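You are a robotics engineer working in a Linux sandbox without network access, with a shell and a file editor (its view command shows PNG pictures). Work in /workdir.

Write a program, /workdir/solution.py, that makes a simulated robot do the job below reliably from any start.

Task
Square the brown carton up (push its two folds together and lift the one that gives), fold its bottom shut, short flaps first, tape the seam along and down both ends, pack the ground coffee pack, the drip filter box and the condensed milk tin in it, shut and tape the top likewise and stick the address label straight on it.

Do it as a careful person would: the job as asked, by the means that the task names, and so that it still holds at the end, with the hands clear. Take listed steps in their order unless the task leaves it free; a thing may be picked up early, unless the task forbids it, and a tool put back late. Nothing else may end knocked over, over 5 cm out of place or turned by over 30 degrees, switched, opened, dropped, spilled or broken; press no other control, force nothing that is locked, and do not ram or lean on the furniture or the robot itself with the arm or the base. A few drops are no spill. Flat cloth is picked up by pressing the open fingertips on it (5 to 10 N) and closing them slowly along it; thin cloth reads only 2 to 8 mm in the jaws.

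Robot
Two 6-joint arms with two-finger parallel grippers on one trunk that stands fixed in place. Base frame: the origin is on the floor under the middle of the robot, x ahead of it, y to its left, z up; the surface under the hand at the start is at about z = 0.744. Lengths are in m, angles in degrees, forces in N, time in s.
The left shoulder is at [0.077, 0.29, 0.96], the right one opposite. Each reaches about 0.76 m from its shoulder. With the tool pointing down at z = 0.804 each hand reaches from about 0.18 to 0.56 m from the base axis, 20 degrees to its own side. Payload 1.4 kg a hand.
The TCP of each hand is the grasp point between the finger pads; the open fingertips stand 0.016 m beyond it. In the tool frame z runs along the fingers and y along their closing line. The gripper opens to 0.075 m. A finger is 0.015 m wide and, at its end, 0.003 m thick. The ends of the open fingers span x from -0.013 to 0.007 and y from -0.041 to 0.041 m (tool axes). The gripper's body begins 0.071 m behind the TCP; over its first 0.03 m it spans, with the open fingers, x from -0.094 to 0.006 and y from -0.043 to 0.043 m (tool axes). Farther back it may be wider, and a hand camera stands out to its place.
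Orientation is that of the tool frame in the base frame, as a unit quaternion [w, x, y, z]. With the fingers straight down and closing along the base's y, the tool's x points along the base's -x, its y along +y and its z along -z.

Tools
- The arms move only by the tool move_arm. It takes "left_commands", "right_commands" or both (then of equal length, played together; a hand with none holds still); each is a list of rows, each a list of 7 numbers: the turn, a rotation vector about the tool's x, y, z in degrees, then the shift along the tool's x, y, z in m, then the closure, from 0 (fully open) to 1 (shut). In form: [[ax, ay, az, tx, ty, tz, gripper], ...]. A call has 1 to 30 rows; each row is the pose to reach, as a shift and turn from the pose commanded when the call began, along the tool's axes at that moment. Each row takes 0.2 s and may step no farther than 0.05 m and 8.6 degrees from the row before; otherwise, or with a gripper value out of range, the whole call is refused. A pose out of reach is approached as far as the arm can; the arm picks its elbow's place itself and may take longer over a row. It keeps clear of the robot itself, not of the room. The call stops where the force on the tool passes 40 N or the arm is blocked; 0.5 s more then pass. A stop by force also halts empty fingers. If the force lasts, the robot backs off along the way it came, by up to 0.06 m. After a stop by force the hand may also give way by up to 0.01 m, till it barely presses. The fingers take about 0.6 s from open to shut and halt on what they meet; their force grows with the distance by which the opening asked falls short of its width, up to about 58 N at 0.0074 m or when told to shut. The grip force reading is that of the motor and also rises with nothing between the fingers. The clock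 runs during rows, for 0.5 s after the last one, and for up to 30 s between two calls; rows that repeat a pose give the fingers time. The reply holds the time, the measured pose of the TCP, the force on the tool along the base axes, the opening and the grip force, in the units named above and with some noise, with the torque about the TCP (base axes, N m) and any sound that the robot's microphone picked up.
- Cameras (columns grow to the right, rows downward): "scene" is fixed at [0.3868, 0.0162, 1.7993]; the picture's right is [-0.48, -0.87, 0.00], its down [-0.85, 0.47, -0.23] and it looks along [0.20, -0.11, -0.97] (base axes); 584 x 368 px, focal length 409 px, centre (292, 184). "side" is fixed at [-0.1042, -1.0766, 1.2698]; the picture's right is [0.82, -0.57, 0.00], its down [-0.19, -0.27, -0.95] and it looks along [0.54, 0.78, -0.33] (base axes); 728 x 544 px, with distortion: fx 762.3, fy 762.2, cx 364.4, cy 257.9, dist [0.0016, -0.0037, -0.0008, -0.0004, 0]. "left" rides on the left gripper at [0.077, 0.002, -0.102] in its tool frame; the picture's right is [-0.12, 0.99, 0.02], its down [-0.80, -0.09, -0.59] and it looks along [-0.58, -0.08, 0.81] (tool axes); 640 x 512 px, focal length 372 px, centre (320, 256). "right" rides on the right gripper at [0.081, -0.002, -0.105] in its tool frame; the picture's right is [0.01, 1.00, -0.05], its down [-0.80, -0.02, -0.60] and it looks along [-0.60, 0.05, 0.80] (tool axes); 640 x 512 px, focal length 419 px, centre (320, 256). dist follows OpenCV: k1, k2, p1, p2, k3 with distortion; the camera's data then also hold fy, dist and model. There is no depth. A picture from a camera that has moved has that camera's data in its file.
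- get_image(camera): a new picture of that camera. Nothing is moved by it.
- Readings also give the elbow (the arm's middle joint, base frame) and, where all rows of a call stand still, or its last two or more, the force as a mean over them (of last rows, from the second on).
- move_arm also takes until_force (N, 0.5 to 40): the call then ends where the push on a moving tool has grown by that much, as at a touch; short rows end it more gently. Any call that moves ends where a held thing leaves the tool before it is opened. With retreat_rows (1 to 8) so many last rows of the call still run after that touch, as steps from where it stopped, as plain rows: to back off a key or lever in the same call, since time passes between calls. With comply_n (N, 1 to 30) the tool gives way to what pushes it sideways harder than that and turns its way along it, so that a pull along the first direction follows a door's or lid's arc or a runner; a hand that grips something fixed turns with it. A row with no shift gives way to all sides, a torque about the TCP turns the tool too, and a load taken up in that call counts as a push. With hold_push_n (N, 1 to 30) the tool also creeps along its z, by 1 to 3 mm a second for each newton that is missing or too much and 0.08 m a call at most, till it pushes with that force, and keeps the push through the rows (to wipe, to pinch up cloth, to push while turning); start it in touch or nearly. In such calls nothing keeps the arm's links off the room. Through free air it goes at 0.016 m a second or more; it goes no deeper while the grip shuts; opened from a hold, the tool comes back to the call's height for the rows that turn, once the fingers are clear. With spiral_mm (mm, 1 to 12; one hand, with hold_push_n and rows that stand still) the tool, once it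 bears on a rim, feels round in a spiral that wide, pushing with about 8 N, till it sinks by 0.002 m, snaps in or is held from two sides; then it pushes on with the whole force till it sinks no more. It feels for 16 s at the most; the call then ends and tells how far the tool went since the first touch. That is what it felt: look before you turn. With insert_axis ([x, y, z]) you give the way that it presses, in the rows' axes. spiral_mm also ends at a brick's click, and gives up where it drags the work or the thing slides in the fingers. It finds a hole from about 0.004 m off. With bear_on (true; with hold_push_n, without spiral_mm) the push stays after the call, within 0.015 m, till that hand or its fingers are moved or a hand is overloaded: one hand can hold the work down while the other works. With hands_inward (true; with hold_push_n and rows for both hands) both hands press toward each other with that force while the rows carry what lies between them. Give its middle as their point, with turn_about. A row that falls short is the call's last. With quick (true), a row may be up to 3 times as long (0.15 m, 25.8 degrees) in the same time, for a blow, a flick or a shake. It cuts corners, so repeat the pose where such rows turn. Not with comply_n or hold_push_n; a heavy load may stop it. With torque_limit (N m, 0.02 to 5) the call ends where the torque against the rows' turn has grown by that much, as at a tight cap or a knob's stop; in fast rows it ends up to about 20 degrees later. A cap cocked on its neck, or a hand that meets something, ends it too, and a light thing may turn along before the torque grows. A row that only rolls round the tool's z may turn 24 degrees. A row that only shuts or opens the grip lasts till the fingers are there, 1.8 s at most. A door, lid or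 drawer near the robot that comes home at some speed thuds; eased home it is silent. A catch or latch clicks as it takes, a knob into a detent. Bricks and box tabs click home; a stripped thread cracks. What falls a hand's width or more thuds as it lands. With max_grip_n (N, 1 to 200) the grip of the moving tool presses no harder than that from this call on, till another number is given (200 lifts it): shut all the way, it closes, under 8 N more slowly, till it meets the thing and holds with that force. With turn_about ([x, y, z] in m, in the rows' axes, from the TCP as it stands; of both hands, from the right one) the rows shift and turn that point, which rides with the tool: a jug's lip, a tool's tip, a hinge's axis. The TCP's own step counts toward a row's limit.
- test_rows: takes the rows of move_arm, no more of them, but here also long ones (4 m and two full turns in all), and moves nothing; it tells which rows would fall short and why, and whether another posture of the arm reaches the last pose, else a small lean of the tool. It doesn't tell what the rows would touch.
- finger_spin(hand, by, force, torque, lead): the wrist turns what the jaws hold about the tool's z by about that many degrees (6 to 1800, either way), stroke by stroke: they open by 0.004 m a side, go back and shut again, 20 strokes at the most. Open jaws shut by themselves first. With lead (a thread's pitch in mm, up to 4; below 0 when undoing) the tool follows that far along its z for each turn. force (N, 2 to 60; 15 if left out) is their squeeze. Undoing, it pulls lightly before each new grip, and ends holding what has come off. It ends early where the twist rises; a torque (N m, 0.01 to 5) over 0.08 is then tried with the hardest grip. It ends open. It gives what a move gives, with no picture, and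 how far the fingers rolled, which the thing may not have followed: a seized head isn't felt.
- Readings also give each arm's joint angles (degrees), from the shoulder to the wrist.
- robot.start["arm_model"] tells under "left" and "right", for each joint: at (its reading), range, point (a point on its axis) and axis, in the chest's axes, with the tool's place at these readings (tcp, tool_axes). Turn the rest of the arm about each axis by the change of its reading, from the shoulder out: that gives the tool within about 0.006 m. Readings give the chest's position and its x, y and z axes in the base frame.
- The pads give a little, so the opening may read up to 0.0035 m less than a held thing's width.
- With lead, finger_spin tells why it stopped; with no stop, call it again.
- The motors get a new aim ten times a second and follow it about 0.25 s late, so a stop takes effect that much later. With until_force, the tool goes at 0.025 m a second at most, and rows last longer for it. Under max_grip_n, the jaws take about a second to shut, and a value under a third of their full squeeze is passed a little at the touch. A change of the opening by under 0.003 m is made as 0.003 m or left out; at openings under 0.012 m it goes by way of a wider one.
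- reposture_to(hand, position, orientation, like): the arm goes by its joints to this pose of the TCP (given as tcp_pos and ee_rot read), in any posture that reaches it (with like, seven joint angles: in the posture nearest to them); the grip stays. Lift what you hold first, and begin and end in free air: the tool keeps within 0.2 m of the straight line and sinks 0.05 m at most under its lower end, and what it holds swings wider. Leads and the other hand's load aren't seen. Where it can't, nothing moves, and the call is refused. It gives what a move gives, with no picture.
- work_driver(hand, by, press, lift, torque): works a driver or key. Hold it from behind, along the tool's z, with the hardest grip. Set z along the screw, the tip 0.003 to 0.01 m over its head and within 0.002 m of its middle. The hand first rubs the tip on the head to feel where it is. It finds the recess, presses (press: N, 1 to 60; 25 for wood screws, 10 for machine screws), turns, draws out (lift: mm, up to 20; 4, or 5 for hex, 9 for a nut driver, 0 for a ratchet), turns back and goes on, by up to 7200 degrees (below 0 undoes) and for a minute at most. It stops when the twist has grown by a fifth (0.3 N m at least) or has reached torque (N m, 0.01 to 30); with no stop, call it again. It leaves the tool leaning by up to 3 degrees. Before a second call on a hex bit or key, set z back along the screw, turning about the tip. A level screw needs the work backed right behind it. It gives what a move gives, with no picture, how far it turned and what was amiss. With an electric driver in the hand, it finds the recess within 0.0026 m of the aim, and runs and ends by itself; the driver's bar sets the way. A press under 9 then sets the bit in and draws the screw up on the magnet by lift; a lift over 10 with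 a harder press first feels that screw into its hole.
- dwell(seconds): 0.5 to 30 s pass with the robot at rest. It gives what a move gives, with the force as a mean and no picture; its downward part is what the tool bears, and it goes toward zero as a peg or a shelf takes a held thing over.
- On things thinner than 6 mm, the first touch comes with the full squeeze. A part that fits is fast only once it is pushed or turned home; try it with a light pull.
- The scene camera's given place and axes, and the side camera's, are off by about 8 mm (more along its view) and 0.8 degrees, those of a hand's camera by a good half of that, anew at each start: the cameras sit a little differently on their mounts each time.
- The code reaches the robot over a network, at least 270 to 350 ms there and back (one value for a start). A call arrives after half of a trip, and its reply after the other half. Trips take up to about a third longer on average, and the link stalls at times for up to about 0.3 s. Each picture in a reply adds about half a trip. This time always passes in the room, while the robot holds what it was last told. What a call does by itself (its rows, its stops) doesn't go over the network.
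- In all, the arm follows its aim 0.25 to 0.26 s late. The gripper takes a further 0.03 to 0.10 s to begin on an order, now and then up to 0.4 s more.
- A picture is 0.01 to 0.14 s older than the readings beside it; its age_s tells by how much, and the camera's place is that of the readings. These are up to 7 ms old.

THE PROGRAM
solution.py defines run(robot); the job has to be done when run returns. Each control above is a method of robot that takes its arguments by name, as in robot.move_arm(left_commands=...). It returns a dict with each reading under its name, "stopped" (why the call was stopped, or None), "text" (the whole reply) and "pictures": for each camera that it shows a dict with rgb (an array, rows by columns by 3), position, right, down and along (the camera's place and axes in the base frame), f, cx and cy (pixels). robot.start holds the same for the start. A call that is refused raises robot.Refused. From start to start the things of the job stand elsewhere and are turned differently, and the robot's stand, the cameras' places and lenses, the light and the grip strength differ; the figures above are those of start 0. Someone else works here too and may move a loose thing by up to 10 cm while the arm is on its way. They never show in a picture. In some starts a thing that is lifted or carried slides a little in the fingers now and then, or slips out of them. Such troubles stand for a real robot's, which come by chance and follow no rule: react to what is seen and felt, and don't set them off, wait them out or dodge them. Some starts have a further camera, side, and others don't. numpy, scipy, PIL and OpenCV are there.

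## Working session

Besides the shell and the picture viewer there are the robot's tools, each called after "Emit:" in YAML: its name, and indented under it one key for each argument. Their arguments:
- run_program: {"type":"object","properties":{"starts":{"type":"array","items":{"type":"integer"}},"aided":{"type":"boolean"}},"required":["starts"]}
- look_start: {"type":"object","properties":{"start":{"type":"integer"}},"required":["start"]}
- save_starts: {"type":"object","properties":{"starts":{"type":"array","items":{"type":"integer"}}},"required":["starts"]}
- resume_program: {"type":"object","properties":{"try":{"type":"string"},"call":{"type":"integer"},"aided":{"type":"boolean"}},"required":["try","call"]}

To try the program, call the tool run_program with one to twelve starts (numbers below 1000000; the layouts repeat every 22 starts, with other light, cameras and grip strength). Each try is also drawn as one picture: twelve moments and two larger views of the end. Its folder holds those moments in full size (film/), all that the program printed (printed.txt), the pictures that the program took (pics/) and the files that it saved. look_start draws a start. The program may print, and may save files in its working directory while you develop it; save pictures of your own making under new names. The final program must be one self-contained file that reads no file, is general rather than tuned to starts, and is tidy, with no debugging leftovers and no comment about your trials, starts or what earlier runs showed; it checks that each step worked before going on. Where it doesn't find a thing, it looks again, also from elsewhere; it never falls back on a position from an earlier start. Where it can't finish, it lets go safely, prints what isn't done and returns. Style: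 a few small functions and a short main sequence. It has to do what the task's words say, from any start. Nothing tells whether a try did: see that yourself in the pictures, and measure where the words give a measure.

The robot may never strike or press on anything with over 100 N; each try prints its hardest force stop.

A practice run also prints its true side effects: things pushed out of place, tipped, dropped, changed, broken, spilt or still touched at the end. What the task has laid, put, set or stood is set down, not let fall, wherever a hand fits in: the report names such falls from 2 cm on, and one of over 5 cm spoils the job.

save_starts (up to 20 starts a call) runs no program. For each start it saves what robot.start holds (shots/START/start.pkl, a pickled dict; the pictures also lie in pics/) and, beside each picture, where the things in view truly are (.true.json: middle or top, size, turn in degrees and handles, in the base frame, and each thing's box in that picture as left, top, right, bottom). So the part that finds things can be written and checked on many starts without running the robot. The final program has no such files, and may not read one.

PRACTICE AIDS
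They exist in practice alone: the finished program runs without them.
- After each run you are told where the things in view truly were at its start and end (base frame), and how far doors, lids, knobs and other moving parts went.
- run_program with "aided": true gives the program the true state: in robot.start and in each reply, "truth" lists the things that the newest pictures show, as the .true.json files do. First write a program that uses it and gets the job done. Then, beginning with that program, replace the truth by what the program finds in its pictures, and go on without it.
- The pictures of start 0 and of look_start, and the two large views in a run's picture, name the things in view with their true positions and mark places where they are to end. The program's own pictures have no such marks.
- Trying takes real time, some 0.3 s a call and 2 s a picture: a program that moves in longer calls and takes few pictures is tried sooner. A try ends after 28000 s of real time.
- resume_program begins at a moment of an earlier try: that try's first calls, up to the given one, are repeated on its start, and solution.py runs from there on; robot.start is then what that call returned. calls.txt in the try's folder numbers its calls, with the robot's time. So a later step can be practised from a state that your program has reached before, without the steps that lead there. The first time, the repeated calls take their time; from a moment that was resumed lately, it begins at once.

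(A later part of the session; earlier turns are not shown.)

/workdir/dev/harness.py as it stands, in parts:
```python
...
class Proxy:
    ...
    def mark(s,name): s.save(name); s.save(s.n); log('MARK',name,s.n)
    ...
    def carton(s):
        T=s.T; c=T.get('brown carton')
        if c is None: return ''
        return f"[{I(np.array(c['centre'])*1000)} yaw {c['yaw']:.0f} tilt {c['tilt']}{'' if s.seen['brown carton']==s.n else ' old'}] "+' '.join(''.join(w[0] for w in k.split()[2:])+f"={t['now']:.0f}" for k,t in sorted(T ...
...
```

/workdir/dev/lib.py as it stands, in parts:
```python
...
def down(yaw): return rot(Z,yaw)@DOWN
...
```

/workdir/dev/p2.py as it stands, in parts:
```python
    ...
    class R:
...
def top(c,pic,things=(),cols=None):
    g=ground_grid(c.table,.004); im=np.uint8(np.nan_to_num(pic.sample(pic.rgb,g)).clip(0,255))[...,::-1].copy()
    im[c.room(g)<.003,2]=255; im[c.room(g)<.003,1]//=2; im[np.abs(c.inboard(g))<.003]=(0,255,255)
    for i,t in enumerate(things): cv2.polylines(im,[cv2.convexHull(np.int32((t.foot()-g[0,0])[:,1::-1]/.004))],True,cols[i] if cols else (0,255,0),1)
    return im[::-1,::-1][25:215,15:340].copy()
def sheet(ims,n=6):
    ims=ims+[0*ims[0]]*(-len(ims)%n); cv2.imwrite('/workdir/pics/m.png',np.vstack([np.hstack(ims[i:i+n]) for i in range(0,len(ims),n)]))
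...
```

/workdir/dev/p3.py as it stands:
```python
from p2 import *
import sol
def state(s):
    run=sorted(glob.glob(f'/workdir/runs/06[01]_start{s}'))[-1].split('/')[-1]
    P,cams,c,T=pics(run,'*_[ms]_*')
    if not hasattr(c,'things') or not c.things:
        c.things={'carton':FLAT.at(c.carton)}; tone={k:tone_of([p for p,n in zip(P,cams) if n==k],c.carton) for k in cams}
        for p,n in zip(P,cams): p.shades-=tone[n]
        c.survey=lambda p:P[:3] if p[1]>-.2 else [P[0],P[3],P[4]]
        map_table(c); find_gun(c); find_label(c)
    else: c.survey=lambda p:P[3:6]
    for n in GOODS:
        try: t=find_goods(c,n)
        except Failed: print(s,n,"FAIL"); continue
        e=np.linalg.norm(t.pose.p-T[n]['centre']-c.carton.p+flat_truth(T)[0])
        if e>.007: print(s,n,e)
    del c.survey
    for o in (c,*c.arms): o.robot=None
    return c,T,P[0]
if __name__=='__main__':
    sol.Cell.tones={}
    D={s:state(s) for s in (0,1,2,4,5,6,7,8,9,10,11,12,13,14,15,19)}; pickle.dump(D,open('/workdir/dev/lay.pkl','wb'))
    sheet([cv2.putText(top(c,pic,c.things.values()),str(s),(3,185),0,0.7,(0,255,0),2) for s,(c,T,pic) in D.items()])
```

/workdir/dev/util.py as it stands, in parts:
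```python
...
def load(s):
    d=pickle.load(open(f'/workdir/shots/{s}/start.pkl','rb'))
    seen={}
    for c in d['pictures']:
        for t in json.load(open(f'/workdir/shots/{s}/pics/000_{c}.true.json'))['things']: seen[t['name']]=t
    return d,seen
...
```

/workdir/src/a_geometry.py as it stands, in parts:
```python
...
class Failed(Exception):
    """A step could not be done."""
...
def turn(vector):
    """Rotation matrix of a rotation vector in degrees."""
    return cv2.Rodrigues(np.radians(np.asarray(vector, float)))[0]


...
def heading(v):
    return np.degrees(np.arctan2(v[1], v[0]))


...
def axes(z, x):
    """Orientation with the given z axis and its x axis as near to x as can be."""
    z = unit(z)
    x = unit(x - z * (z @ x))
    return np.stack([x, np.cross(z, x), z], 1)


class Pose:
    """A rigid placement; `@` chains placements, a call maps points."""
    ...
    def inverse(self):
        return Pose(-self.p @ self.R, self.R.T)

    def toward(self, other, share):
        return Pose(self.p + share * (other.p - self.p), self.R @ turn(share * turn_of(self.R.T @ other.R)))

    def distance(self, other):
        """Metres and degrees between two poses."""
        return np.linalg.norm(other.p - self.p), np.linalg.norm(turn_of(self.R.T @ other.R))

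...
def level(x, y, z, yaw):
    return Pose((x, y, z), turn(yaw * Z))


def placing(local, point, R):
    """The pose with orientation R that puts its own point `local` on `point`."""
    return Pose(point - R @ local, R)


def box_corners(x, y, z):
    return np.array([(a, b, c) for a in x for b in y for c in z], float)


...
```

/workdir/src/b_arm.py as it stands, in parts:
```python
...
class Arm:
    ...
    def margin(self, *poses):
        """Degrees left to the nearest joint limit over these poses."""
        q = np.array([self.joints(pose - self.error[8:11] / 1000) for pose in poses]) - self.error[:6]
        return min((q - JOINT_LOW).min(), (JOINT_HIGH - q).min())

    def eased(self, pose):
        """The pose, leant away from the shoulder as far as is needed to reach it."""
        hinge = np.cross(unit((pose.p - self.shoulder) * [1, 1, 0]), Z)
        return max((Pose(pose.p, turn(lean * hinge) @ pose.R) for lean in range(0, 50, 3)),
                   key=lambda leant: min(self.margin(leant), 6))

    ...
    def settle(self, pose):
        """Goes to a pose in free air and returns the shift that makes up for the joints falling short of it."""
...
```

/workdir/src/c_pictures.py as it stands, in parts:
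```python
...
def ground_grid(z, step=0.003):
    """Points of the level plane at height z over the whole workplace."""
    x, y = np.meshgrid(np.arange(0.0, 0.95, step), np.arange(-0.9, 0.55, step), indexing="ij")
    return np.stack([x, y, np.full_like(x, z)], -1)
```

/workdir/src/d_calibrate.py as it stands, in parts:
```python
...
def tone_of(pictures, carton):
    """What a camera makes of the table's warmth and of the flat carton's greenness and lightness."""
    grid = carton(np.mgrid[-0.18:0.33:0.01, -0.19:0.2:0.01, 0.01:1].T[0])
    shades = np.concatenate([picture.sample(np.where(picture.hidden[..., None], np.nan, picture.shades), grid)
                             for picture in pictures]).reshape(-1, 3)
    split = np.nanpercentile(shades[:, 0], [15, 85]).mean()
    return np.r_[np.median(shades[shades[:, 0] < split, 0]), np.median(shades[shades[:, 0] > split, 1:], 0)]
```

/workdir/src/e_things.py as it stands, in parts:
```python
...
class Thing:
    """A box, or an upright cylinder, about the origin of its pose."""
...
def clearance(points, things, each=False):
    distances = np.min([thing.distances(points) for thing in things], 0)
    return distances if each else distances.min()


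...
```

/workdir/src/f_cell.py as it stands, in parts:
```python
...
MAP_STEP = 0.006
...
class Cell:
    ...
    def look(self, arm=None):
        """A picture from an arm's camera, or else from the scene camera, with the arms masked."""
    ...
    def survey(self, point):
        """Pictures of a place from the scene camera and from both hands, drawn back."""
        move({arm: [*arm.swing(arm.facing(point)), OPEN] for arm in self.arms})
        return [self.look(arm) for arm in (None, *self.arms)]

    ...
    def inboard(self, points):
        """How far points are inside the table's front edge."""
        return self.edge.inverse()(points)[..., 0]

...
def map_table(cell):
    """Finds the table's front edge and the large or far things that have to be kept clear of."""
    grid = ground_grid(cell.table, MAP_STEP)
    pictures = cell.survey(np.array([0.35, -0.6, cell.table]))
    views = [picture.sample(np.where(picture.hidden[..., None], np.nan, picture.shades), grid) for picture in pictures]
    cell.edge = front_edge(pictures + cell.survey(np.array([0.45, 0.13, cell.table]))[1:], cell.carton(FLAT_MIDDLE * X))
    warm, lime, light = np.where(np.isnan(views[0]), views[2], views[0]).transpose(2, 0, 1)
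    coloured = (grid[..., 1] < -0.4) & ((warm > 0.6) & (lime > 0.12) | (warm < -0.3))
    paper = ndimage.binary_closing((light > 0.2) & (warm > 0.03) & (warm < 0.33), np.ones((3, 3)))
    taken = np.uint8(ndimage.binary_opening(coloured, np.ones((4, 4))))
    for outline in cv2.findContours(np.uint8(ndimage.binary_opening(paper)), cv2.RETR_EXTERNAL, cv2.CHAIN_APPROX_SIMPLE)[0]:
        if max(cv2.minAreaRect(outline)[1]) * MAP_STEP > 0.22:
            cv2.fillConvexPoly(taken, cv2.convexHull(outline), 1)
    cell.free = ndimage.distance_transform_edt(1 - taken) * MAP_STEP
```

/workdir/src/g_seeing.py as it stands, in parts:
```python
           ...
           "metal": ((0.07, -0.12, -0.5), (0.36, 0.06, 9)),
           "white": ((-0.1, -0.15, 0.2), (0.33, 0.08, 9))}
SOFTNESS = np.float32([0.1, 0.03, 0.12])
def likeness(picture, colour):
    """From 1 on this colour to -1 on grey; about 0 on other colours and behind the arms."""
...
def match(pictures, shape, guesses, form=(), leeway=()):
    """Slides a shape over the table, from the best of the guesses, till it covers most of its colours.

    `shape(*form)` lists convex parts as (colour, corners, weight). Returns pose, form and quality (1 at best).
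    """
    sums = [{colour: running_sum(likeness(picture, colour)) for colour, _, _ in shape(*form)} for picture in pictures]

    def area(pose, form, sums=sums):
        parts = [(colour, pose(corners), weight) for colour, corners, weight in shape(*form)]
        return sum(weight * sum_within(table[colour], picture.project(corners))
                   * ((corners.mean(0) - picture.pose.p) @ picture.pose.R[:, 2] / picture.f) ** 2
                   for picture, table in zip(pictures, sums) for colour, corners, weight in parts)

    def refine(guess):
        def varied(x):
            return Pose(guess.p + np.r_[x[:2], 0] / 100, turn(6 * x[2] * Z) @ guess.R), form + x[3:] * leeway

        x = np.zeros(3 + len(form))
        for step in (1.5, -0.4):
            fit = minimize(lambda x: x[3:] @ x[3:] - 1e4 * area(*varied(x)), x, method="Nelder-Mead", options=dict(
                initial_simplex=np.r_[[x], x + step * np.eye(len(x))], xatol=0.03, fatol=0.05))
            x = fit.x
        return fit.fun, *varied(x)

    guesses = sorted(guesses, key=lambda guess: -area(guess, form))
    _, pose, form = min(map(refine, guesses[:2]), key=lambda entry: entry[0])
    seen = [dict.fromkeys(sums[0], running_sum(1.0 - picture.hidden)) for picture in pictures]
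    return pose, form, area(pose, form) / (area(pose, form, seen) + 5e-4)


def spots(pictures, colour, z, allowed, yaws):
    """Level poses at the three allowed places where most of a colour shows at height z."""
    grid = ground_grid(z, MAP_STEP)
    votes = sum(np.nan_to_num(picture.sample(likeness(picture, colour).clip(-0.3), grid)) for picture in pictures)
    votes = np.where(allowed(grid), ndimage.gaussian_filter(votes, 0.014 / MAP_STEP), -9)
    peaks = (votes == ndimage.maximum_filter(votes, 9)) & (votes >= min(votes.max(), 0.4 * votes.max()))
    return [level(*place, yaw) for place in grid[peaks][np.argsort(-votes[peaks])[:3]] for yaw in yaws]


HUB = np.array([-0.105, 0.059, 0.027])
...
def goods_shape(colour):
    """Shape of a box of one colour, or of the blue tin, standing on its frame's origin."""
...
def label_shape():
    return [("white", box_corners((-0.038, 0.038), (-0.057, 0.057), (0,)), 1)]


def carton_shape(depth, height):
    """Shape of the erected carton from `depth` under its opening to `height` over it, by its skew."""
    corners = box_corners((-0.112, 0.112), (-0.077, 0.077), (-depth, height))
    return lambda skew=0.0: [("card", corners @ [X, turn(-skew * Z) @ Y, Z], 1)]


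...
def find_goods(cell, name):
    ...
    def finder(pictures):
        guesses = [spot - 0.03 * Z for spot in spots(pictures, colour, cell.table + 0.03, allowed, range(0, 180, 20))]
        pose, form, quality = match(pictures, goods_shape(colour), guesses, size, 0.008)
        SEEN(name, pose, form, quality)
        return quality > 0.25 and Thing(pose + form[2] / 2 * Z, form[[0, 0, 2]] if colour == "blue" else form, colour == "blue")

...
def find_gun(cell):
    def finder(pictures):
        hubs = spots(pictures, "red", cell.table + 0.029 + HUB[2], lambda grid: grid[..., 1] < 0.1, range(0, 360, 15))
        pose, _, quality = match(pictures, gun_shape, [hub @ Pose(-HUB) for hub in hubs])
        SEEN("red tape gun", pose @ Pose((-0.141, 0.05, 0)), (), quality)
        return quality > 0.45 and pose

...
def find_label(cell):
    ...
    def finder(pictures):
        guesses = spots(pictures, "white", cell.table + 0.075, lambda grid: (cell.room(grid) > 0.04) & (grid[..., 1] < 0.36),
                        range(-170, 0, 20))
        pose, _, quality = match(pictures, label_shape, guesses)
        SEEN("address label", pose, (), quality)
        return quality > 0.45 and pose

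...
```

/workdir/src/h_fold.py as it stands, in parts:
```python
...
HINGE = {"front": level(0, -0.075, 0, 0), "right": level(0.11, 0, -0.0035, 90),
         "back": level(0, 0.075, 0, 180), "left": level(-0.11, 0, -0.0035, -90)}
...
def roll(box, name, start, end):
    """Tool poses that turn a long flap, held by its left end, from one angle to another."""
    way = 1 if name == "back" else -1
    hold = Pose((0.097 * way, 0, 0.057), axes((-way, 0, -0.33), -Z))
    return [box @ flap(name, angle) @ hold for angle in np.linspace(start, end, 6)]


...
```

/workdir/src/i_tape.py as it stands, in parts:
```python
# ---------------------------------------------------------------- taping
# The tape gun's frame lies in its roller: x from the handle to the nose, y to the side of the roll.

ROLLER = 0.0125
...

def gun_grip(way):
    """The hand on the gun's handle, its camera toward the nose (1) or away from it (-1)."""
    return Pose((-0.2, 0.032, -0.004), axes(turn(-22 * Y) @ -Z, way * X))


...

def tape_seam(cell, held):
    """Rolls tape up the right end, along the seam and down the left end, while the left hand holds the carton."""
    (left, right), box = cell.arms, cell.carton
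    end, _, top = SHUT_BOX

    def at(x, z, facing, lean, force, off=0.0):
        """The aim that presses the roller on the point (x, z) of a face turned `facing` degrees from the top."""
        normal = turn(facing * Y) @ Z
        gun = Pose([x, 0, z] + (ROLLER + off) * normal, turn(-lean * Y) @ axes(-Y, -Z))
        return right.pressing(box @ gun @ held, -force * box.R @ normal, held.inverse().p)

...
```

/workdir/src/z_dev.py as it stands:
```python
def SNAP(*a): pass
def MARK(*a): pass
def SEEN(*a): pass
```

View /workdir/pics/m.png

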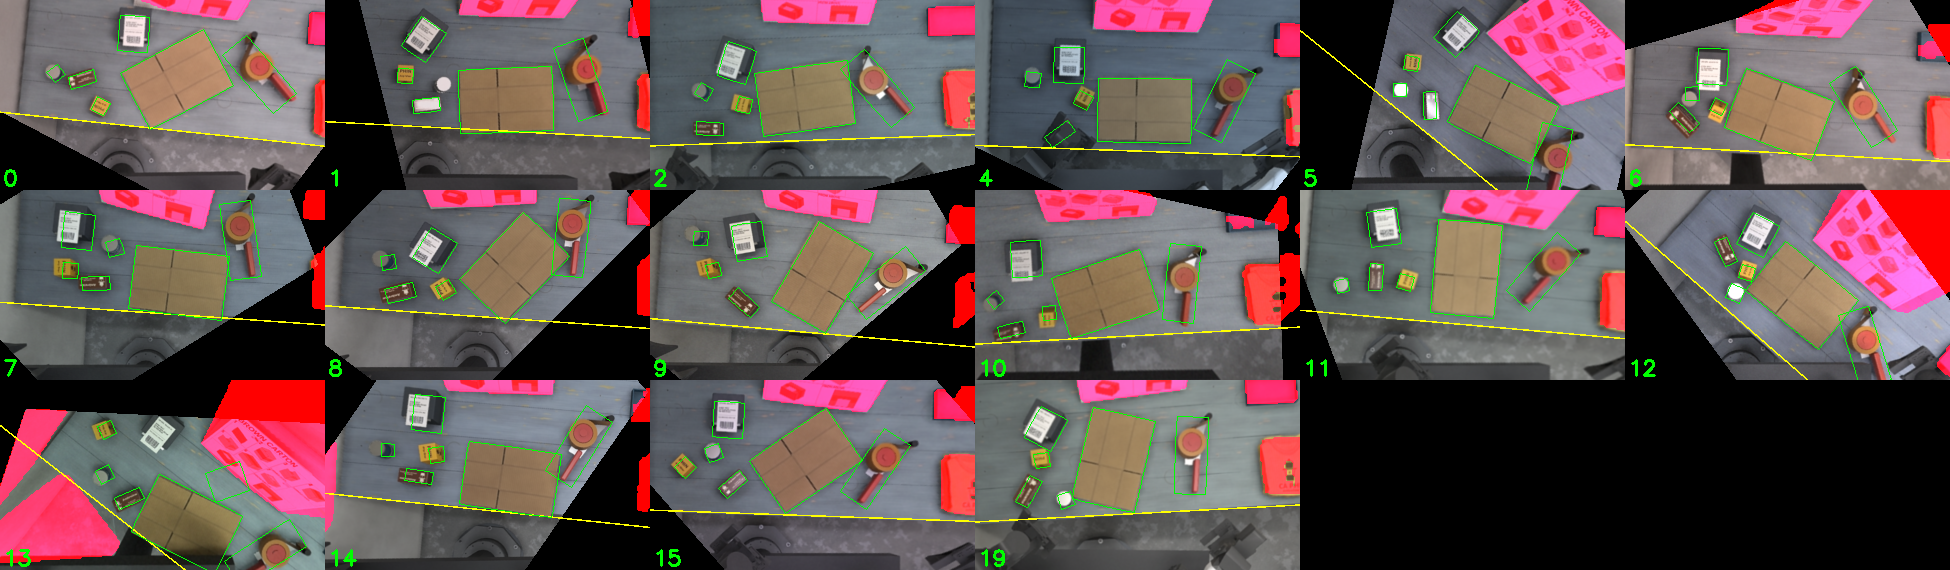

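```bash
cd /workdir && python3 - <<'E'
s=open('src/g_seeing.py').read()
s=s.replace('''    guesses = sorted(guesses, key=lambda guess: -area(guess, form))
    _, pose, form = min(map(refine, guesses[:2]), key=lambda entry: entry[0])
''','''    starts = [max(group, key=lambda guess: area(guess, form)) for group in guesses]
    _, pose, form = min(map(refine, starts), key=lambda entry: entry[0])
''')
s=s.replace("from the best of the guesses, till","from the best of each group of guesses, till")
s=s.replace('''    def area(pose, form, sums=sums):
        parts = [(colour, pose(corners), weight) for colour, corners, weight in shape(*form)]''','''    def area(pose, form, sums=sums):
        parts = [(colour, pose(corners), weight) for colour, corners, weight in shape(*form)]''')
s=s.replace("likeness(picture, colour).clip(-0.3)","likeness(picture, colour).clip(0)").replace("0.014 / MAP_STEP","0.017 / MAP_STEP")
s=s.replace("return [level(*place, yaw) for place in grid[peaks][np.argsort(-votes[peaks])[:3]] for yaw in yaws]","return [[level(*place, yaw) @ Pose(-mark) for yaw in yaws] for place in grid[peaks][np.argsort(-votes[peaks])[:4]]]")
s=s.replace('''def spots(pictures, colour, z, allowed, yaws):
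    """Level poses at the three allowed places where most of a colour shows at height z."""
    grid = ground_grid(z, MAP_STEP)''','''def spots(pictures, colour, z, mark, allowed, yaws):
    """Level poses at height z that have their point `mark` where most of a colour shows."""
    grid = ground_grid(z + mark[2], MAP_STEP)''')
s=s.replace("[spot - 0.03 * Z for spot in spots(pictures, colour, cell.table + 0.03, allowed, range(0, 180, 20))]","spots(pictures, colour, cell.table, 0.03 * Z, allowed, range(0, 180, 20))")
s=s.replace('''        hubs = spots(pictures, "red", cell.table + 0.029 + HUB[2], lambda grid: grid[..., 1] < 0.1, range(0, 360, 15))
        pose, _, quality = match(pictures, gun_shape, [hub @ Pose(-HUB) for hub in hubs])''','''        guesses = spots(pictures, "red", cell.table + 0.029, HUB, lambda grid: grid[..., 1] < 0.1, range(0, 360, 10))
        pose, _, quality = match(pictures, gun_shape, guesses)''')
s=s.replace('''cell.table + 0.075, lambda grid: (cell.room(grid) > 0.04) & (grid[..., 1] < 0.36),
                        range''','''cell.table + 0.075, 0 * Z,
                        lambda grid: (cell.room(grid) > 0.04) & (grid[..., 1] < 0.4) & (cell.inboard(grid) > 0), range''')
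s=s.replace('''    return [("white", box_corners((-0.038, 0.038), (-0.057, 0.057), (0,)), 1)]''','''    """The white label on its dark feeder."""
    label = box_corners((-0.038, 0.038), (-0.057, 0.057), (0,))
    return [("white", label, 1), ("dark", label, -0.4),
            ("dark", np.r_[label, box_corners((-0.052, 0.052), (-0.03, 0.08), (-0.07, -0.005))], 0.4)]''')
s=s.replace('''           "white": (''','''           "dark": ((-0.4, -9, -9), (0.25, 9, -0.4)),
           "white": (''')
s+='''def find_carton(cell, guess, depth, height, pictures=None):
    """Fits the erected carton near a guess; returns its pose, its skew and the fit's quality."""
    guesses = [[Pose(guess.p + shift, turn(yaw * Z) @ guess.R) for yaw in (-20, 0, 20)
                for shift in box_corners((-0.07, 0, 0.07), (-0.07, 0, 0.07), (0,))]]
    pose, (skew,), quality = match(pictures or cell.survey(guess.p), carton_shape(depth, height), guesses, (0.0,), 4.0)
    SEEN("carton", pose, (skew,), quality)
    return pose, skew, quality


'''
open('src/g_seeing.py','w').write(s)
s=open('src/d_calibrate.py').read()
s=s.replace('''    return np.r_[np.median(shades[shades[:, 0] < split, 0]), np.median(shades[shades[:, 0] > split, 1:], 0)]''','''    table, card = np.median(shades[shades[:, 0] < split], 0), np.median(shades[shades[:, 0] > split], 0)
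    return np.float32([table[0], card[1], max(table[2], card[2])])''').replace("of the flat carton's greenness and lightness","the flat carton's greenness, and how light they are")
open('src/d_calibrate.py','w').write(s)
s=open('src/f_cell.py').read()
s=s.replace("(light > 0.2)","(light > 0.17)")
open('src/f_cell.py','w').write(s)
E
mv src/j_pack.py /tmp/j_pack_old.py; mv src/h_fold.py src/j_fold.py; mv src/i_tape.py src/k_tape.py
cat > src/h_handling.py <<'E'
# ---------------------------------------------------------------- picking and placing

def best_of(candidates, *merits):
    """The candidate whose lowest merit is highest, and that merit; cheap merits come first."""
    best, highest = None, -np.inf
    for lowest, candidate in sorted(((merits[0](entry), entry) for entry in candidates), key=lambda pair: -pair[0]):
        for merit in merits[1:]:
            if lowest > highest:
                lowest = min(lowest, merit(candidate))
        if lowest > highest:
            best, highest = candidate, lowest
    return best, highest


def places(xs, ys, z, yaws):
    return [level(x, y, z, yaw) for x in np.arange(*xs) for y in np.arange(*ys) for yaw in range(*yaws)]


def reach_merit(arm, *poses):
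    return arm.margin(*poses) / 12 - 0.3


def grip_merit(arm, pose, obstacles):
    """Above 0 where the hand can be at this pose; 1 where it has room and reach to spare."""
    reach = reach_merit(arm, pose)
    return reach if reach < 0 else min(reach, clearance(pose(HAND_POINTS), obstacles) / 0.015 - 0.2, 1)


def pick(cell, arm, shape, pose, grip, force):
    """Takes hold of a thing after a last look from close by; returns its pose, or None if it is not held."""
    arm.fly(arm.eased(pose @ grip + 0.2 * Z), OPEN, arm.eased(pose @ grip + 0.11 * Z))
    shift = arm.settle(pose @ grip @ Pose(-0.045 * Z))
    seen, _, quality = match([cell.look(arm)], shape, [[pose]])
    metres, _ = (seen @ grip).distance(pose @ grip)
    CLOSE(pose, seen, quality)
    if quality > 0.3 and metres < 0.02:
        if seen.distance(pose)[1] > 10:
            seen = pose + ((seen @ grip).p - (pose @ grip).p)
        if (arm.go(seen @ grip @ Pose(-0.04 * Z) + shift, seen @ grip + shift, speed=0.05)
                and arm.go(SHUT, SHUT, max_grip_n=force) and arm.gap > 0.012):
            return seen
    let_go(arm)
    return None


def let_go(arm):
    arm.load = Arm.load
    arm.go(arm.aim, OPEN, OPEN, arm.eased(arm.aim + 0.05 * Z), arm.eased(arm.aim + 0.16 * Z))


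def set_down(arm, pose, lift):
    """Carries what the arm holds to a tool pose, passing `lift` above it; tells whether it was still held."""
    rise = (pose.p[2] + lift - arm.aim.p[2]) * Z
    held = ((rise[2] < 0 or arm.go(arm.eased(arm.aim + 0.4 * rise), arm.eased(arm.aim + rise), speed=0.1))
            and arm.fly(arm.eased(pose + lift * Z), speed=0.13)
            and arm.go(arm.eased(pose + 0.025 * Z), speed=0.1) and arm.go(pose, speed=0.04))
    let_go(arm)
    return held


def top_grips(thing, leans, offsets=(0,)):
    """Ways to hold a thing by its top, in its own frame, for each lean along and across the jaws."""
    spins = [spin for spin in range(0, 360, 30 if thing.is_round else 90)
             if thing.is_round or thing.half[1 - spin % 180 // 90] < max(0.033, thing.half[:2].min() + 0.002)]
    return [Pose(turn(spin * Z) @ [off, 0, thing.half[2] - 0.012], turn(spin * Z) @ turn(across * X) @ turn(along * Y) @ DOWN)
            for off in offsets for spin in spins for along, across in leans]


def pick_goods(cell, arm, name, grip):
    thing = cell.things[name]
    parts = [(colour, corners - thing.half * Z, weight)
             for colour, corners, weight in goods_shape(GOODS[name].colour)(*2 * thing.half)]
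    return pick(cell, arm, lambda: parts, thing.pose, grip, GOODS[name].grip)


def plan_shift(cell, name, wish):
    """An arm, its grip and a free place of high `wish` to which it can bring one of the goods."""
    thing, obstacles = cell.things[name], cell.obstacles(name)
    foot = thing.pose.inverse()(thing.foot())

    def merit(place):
        points = place(foot)
        room = min(cell.inboard(points).min() / 0.015 - 0.3, cell.room(points).min() / 0.03 - 1,
                   clearance(points, obstacles) / 0.02 - 0.5)
        return min(room, wish(place)) if room > 0 else room

    free = places((0.26, 0.7, 0.025), (-0.3, 0.3, 0.025), thing.pose.p[2], (0, 180, 20))
    free = sorted(((merit(place), place) for place in free), key=lambda pair: -pair[0])[:60]
    free += [(merit, place @ level(0, 0, 0, 180)) for merit, place in free]
    leans = [(along, across) for along in (0, 12, -12, 24, -24, 36, -36) for across in (0, 8, -8, 16, -16)]
    best = (0, None, None, None)
    for arm in cell.arms:
        for grip in top_grips(thing, leans, (0, 0.025, -0.025) if thing.half.max() > 0.045 else (0,)):
            upright = grip.R[2, 2] ** 2 * (1 - 2 * abs(grip.R[2, 1])) * (1 - 15 * np.hypot(*grip.p[:2]))
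            first = grip_merit(arm, thing.pose @ grip, obstacles)
            for merit, place in free:
                if min(first, merit) * upright > best[0]:
                    merit = min(first, merit, grip_merit(arm, place @ grip, obstacles)) * upright
                    best = max(best, (merit, arm, grip, place), key=lambda entry: entry[0])
    return best[1:]


def shift_goods(cell, name, wish):
    """Tries to move one of the goods to a place of high `wish`; tells whether there was a way to."""
    arm, grip, place = plan_shift(cell, name, wish)
    if arm and pick_goods(cell, arm, name, grip):
        set_down(arm, place @ grip, 0.1)
    return bool(arm)


def gun_grip(way):
    """The hand on the gun's handle, its camera toward the nose (1) or away from it (-1)."""
    return Pose((-0.2, 0.032, -0.004), axes(turn(-22 * Y) @ -Z, way * X))


def take_gun(cell, gun, way):
    """Grips the gun with the right hand; returns the hand's pose in the gun's frame, or None."""
    arm = cell.right
    gun = pick(cell, arm, gun_shape, gun, gun_grip(way), 200)
    if not gun:
        return None
    held = gun.inverse() @ arm.pose
    held.p[1] = gun_grip(way).p[1]
    arm.load = (5.6, held.inverse()([-0.1, 0.05, 0]))
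    return held


def bring_gun(cell, goal):
    """Lays the gun at a pose on the table, unless it is there; returns where it lies."""
    for _ in range(5):
        gun = find_gun(cell)
        metres, degrees = GUN.at(gun).pose.distance(GUN.at(goal).pose)
        if metres < 0.022 and degrees < 10:
            return gun
        way = max((1, -1), key=lambda way: cell.right.margin(gun @ gun_grip(way), goal @ gun_grip(way)))
        held = take_gun(cell, gun, way)
        if held:
            set_down(cell.right, goal @ held, 0.06)
    raise Failed("the tape gun could not be moved")


def plan_gun_rest(cell, gun, zones):
    """A place out of the zones where the gun can be laid with one grip and taken with the other."""
    arm, foot = cell.right, GUN.foot()
    foot = foot[(foot[:, 0] > -0.17) | (np.abs(foot[:, 1] - 0.032) < 0.02)]

    def room(place):
        points = place(foot)
        return min(cell.inboard(points).min() / 0.03, cell.room(points).min() / 0.03 - 0.3, clearance(points, zones) / 0.04)

    return best_of([place @ GUN.pose.inverse() for place in places((0, 0.62, 0.025), (-0.8, -0.38, 0.025), gun.p[2], (-180, 180, 10))],
                   room, lambda place: reach_merit(arm, place @ gun_grip(1), place @ gun_grip(-1)),
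                   lambda place: min(grip_merit(arm, place @ gun_grip(way), [TRUNK]) for way in (1, -1)))


E
cat > src/i_erect.py <<'E'
# ---------------------------------------------------------------- erecting and turning the carton
# The erected carton's frame lies in the middle of the opening that is worked on: x to the right along the seam.

POINT = np.array([-0.003, 0, TIP])
FLAP, LONG, SHORT = 0.076, 0.179, 0.105  # a flap; the opening's height with the other end open, and shut
LYING = Pose((0, -0.0505, 0.077), turn(90 * X))  # the carton on a long wall, mouth to the robot
# Where both arms reach best for each step: x, y and yaw.
STATIONS = {"fold bottom": (0.44, -0.19, -72), "tape bottom": (0.43, -0.19, -55), "tip": (0.44, -0.15, -88),
            "pack": (0.41, -0.27, -62), "fold top": (0.45, -0.27, -72), "tape top": (0.43, -0.25, -55)}
FOOTPRINT = Thing(Pose(0.09 * Z), (0.224, 0.154, 0.18))


def station(cell, name, height=0.0):
    """The carton's pose for a step, drawn back a little where the feeder or the leaflet stands near."""
    x, y, yaw = STATIONS[name]
    for back in np.arange(0, 0.041, 0.005):
        pose = level(x, y, cell.table, yaw) - back * cell.edge.R[:, 0]
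        foot = FOOTPRINT.at(pose).foot()
        if clearance(foot, [cell.things["feeder"]]) > (0.055 if name == "tip" else 0.025) and cell.room(foot).min() > 0.03:
            break
    return pose + height * Z


def work_zones(cell):
    return [FOOTPRINT.at(station(cell, name)) for name in STATIONS] + [FOOTPRINT.at(station(cell, "tip") + 0.04 * X)]


def prop(flat):
    """The left fingertips on the table against the fold that stays down."""
    return flat @ placing(POINT, np.array([-0.123, 0, 0.002]), axes(0.5 * X - Z, -Y))


def lever(flat, angle, out=0.0):
    """The right fingertips on the fold that lifts, with its wall raised by an angle."""
    return flat @ placing(POINT, [0.114 + out, 0, 0.0037] + turn(-angle * Y) @ X * 0.15, axes(-0.5 * X - Z, -Y))


def raising(cell, lying, goal, depth):
    """The left hand's poses as it stands the lying carton up by its upper flap, and their reach."""
    def way(slant, along):
        for share in np.linspace(0, 1, 11):
            box = lying.toward(goal, share)
            box += (cell.table - box(box_corners((0,), (-0.077, 0.077), (-depth, FLAP)))[:, 2].min() + min(share, 0.2) / 10) * Z
            yield box @ HINGE["back"] @ Pose((along, 0, 0.051), turn(18 * (1 - share) * X) @ axes((-slant, 0, -1), X))

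    return best_of([list(way(*hold)) for hold in ((0.78, 0.01), (1.15, 0.02), (1.5, 0.03), (0.5, 0.01))],
                   lambda poses: min(reach_merit(cell.left, poses[0] @ Pose(-0.05 * Z), *poses[::2]), 1))


def squaring_zones(cell, flat):
    """What the flat carton sweeps on its way to this pose, as it is squared there and as it is stood up."""
    lying, upright = Thing(Pose((-0.02, 0, 0.07)), (0.3, 0.254, 0.14)), station(cell, "fold bottom")
    return ([FLAT.at(cell.carton.toward(flat, share)) for share in (0.33, 0.67, 1)]
            + [Thing(flat @ Pose((0.045, 0, 0.04)), (0.5, 0.1, 0.08)), lying.at(flat), FOOTPRINT.at(flat.toward(upright, 0.5))])


def plan_squaring(cell):
    """A pose for the flat carton that both hands reach and that has few things in its way."""
    feet, upright = {name: thing.foot() for name, thing in cell.things.items()}, station(cell, "fold bottom", LONG)
    outline = FLAT.foot()

    def handy(flat):
        return 1 - 5 * np.linalg.norm(flat.p[:2] - [0.41, -0.1]) - abs(heading(flat.R[:, 0]) + 88) / 80

    def room(flat):
        return min(handy(flat), cell.inboard(flat([[-0.14, 0, 0], [-0.11, -0.05, 0], [0.29, 0, 0]])).min() / 0.03,
                   cell.room(flat(outline)).min() / 0.02)

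    def unhindered(flat):
        zones = squaring_zones(cell, flat)
        in_the_way = sum(clearance(feet[name], zones) < 0.008 for name in GOODS)
        return min(handy(flat) / (1 + in_the_way), *(clearance(feet[name], zones) / 0.02 for name in ("feeder", "gun")))

    return best_of(places((0.33, 0.5, 0.02), (-0.24, 0.03, 0.02), cell.table, (-120, -60, 8)), room,
                   lambda flat: reach_merit(cell.left, prop(flat)),
                   lambda flat: reach_merit(cell.right, *(lever(flat, angle) for angle in (0, 90, 140))),
                   unhindered, lambda flat: raising(cell, flat @ Pose(-0.03 * X) @ LYING, upright, LONG)[1])


E
sed -i '/^POINT = /d' src/j_fold.py
python3 - <<'E'
s=open('/workdir/src/k_tape.py').read()
i=s.index('def gun_grip'); j=s.index('def tape_seam'); s=s[:i]+s[j:]
s=s.replace("# The tape gun's frame lies in its roller: x from the handle to the nose, y to the side of the roll.\n","")
open('/workdir/src/k_tape.py','w').write(s)
E
echo 'def CLOSE(*a): pass' >> src/z_dev.py; dev/b.sh; cd dev; python3 p3.py; cat > p4.py <<'E'
from p2 import *
D=pickle.load(open('/workdir/dev/lay.pkl','rb')); ims=[]
f=lambda p:I([*p.p[:2]*1000,heading(p.R[:,0])])
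for s,(c,T,pic) in D.items():
    t=time.time(); gun=c.things['gun'].pose@GUN.pose.inverse(); W=work_zones(c)
    rest,m=plan_gun_rest(c,gun,W+[c.things['carton'],FLAT.at(level(.41,-.09,c.table,-88))]); c.things['gun']=GUN.at(rest); t1=time.time()-t
    flat,m2=plan_squaring(c); Zs=squaring_zones(c,flat); t2=time.time()-t
    way=[n for n in GOODS if clearance(c.things[n].foot(),Zs+W)<.008]; ex=[]
    for n in way:
        foot=c.things[n].pose.inverse()(c.things[n].foot())
        a,g,pl=plan_shift(c,n,lambda p:min(clearance(p(foot),Zs+W)/.03-.3,1.3-2*np.linalg.norm(p.p[:2]-[.4,.1])))
        ex.append(n[:4]+(' NONE' if not a else ' '+a.side[0]+f(pl)))
        if a: c.things[n].pose=pl
    print(s,'home mg',I([c.right.margin(gun@gun_grip(w)) for w in (1,-1)]),'rest',f(GUN.at(rest).pose),round(m,2),'flat',f(flat),round(m2,2),ex,f'{t1:.0f} {t2:.0f} {time.time()-t:.0f}s')
    ims.append(cv2.putText(top(c,pic,[*c.things.values(),*W,FLAT.at(flat)],[(0,255,0)]*6+[(255,255,0)]*7+[(255,0,0)]),str(s),(3,185),0,0.7,(0,255,0),2))
sheet(ims)
E
python3 p4.py || rm ../pics/m.png
```

```text
4 condensed milk tin 0.008698322964385835
9 condensed milk tin 0.007592048705527641
10 condensed milk tin 1.0074987957047075
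19 ground coffee pack 0.00803840256260464
19 drip filter box 0.011852012418611642
0 home mg 21,-1 rest 525,-600,30 1 flat 430,-180,-88 0.59 [] 2 3 3s
1 home mg -2,43 rest 500,-600,30 1 flat 410,-200,-88 0.5 [] 3 3 3s
2 home mg 11,54 rest 525,-525,40 1 flat 370,-160,-80 0.52 [] 2 3 3s
4 home mg -52,56 rest 525,-575,30 1 flat 370,-180,-88 0.55 [] 3 3 3s
5 home mg 22,26 rest 175,-775,-160 1 flat 410,-140,-88 0.4 ['grou l560,200,60'] 3 3 4s
6 home mg 18,51 rest 475,-550,30 1 flat 410,-120,-72 0.64 [] 3 3 3s
7 home mg -29,17 rest 500,-600,30 1 flat 450,-180,-88 0.55 [] 3 3 3s
8 home mg -46,-4 rest 475,-650,20 0.79 flat 430,-160,-88 0.34 ['drip l660,175,100'] 2 3 4s
9 home mg -23,56 rest 425,-575,20 1 flat 410,-160,-80 0.6 [] 2 3 3s
10 home mg -60,47 rest 500,-475,30 0.4 flat 390,-100,-72 0.66 [] 2 3 3s
11 home mg -37,68 rest 475,-550,30 1 flat 390,-180,-88 0.36 [] 2 3 3s
12 home mg 32,28 rest 175,-575,-150 1 flat 370,-140,-80 0.31 ['drip l510,150,100', 'cond l585,225,20'] 3 3 5s
13 home mg -18,22 rest 175,-650,-140 1 flat 350,-160,-88 0.29 ['grou l510,200,60'] 2 3 4s
14 home mg -54,56 rest 450,-625,20 1 flat 430,-200,-88 0.45 [] 2 3 3s
15 home mg -36,60 rest 550,-500,40 1 flat 410,-140,-80 0.56 [] 3 3 3s
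19 home mg -47,72 rest 550,-500,40 1 flat 430,-120,-80 0.76 [] 3 3 3s
```

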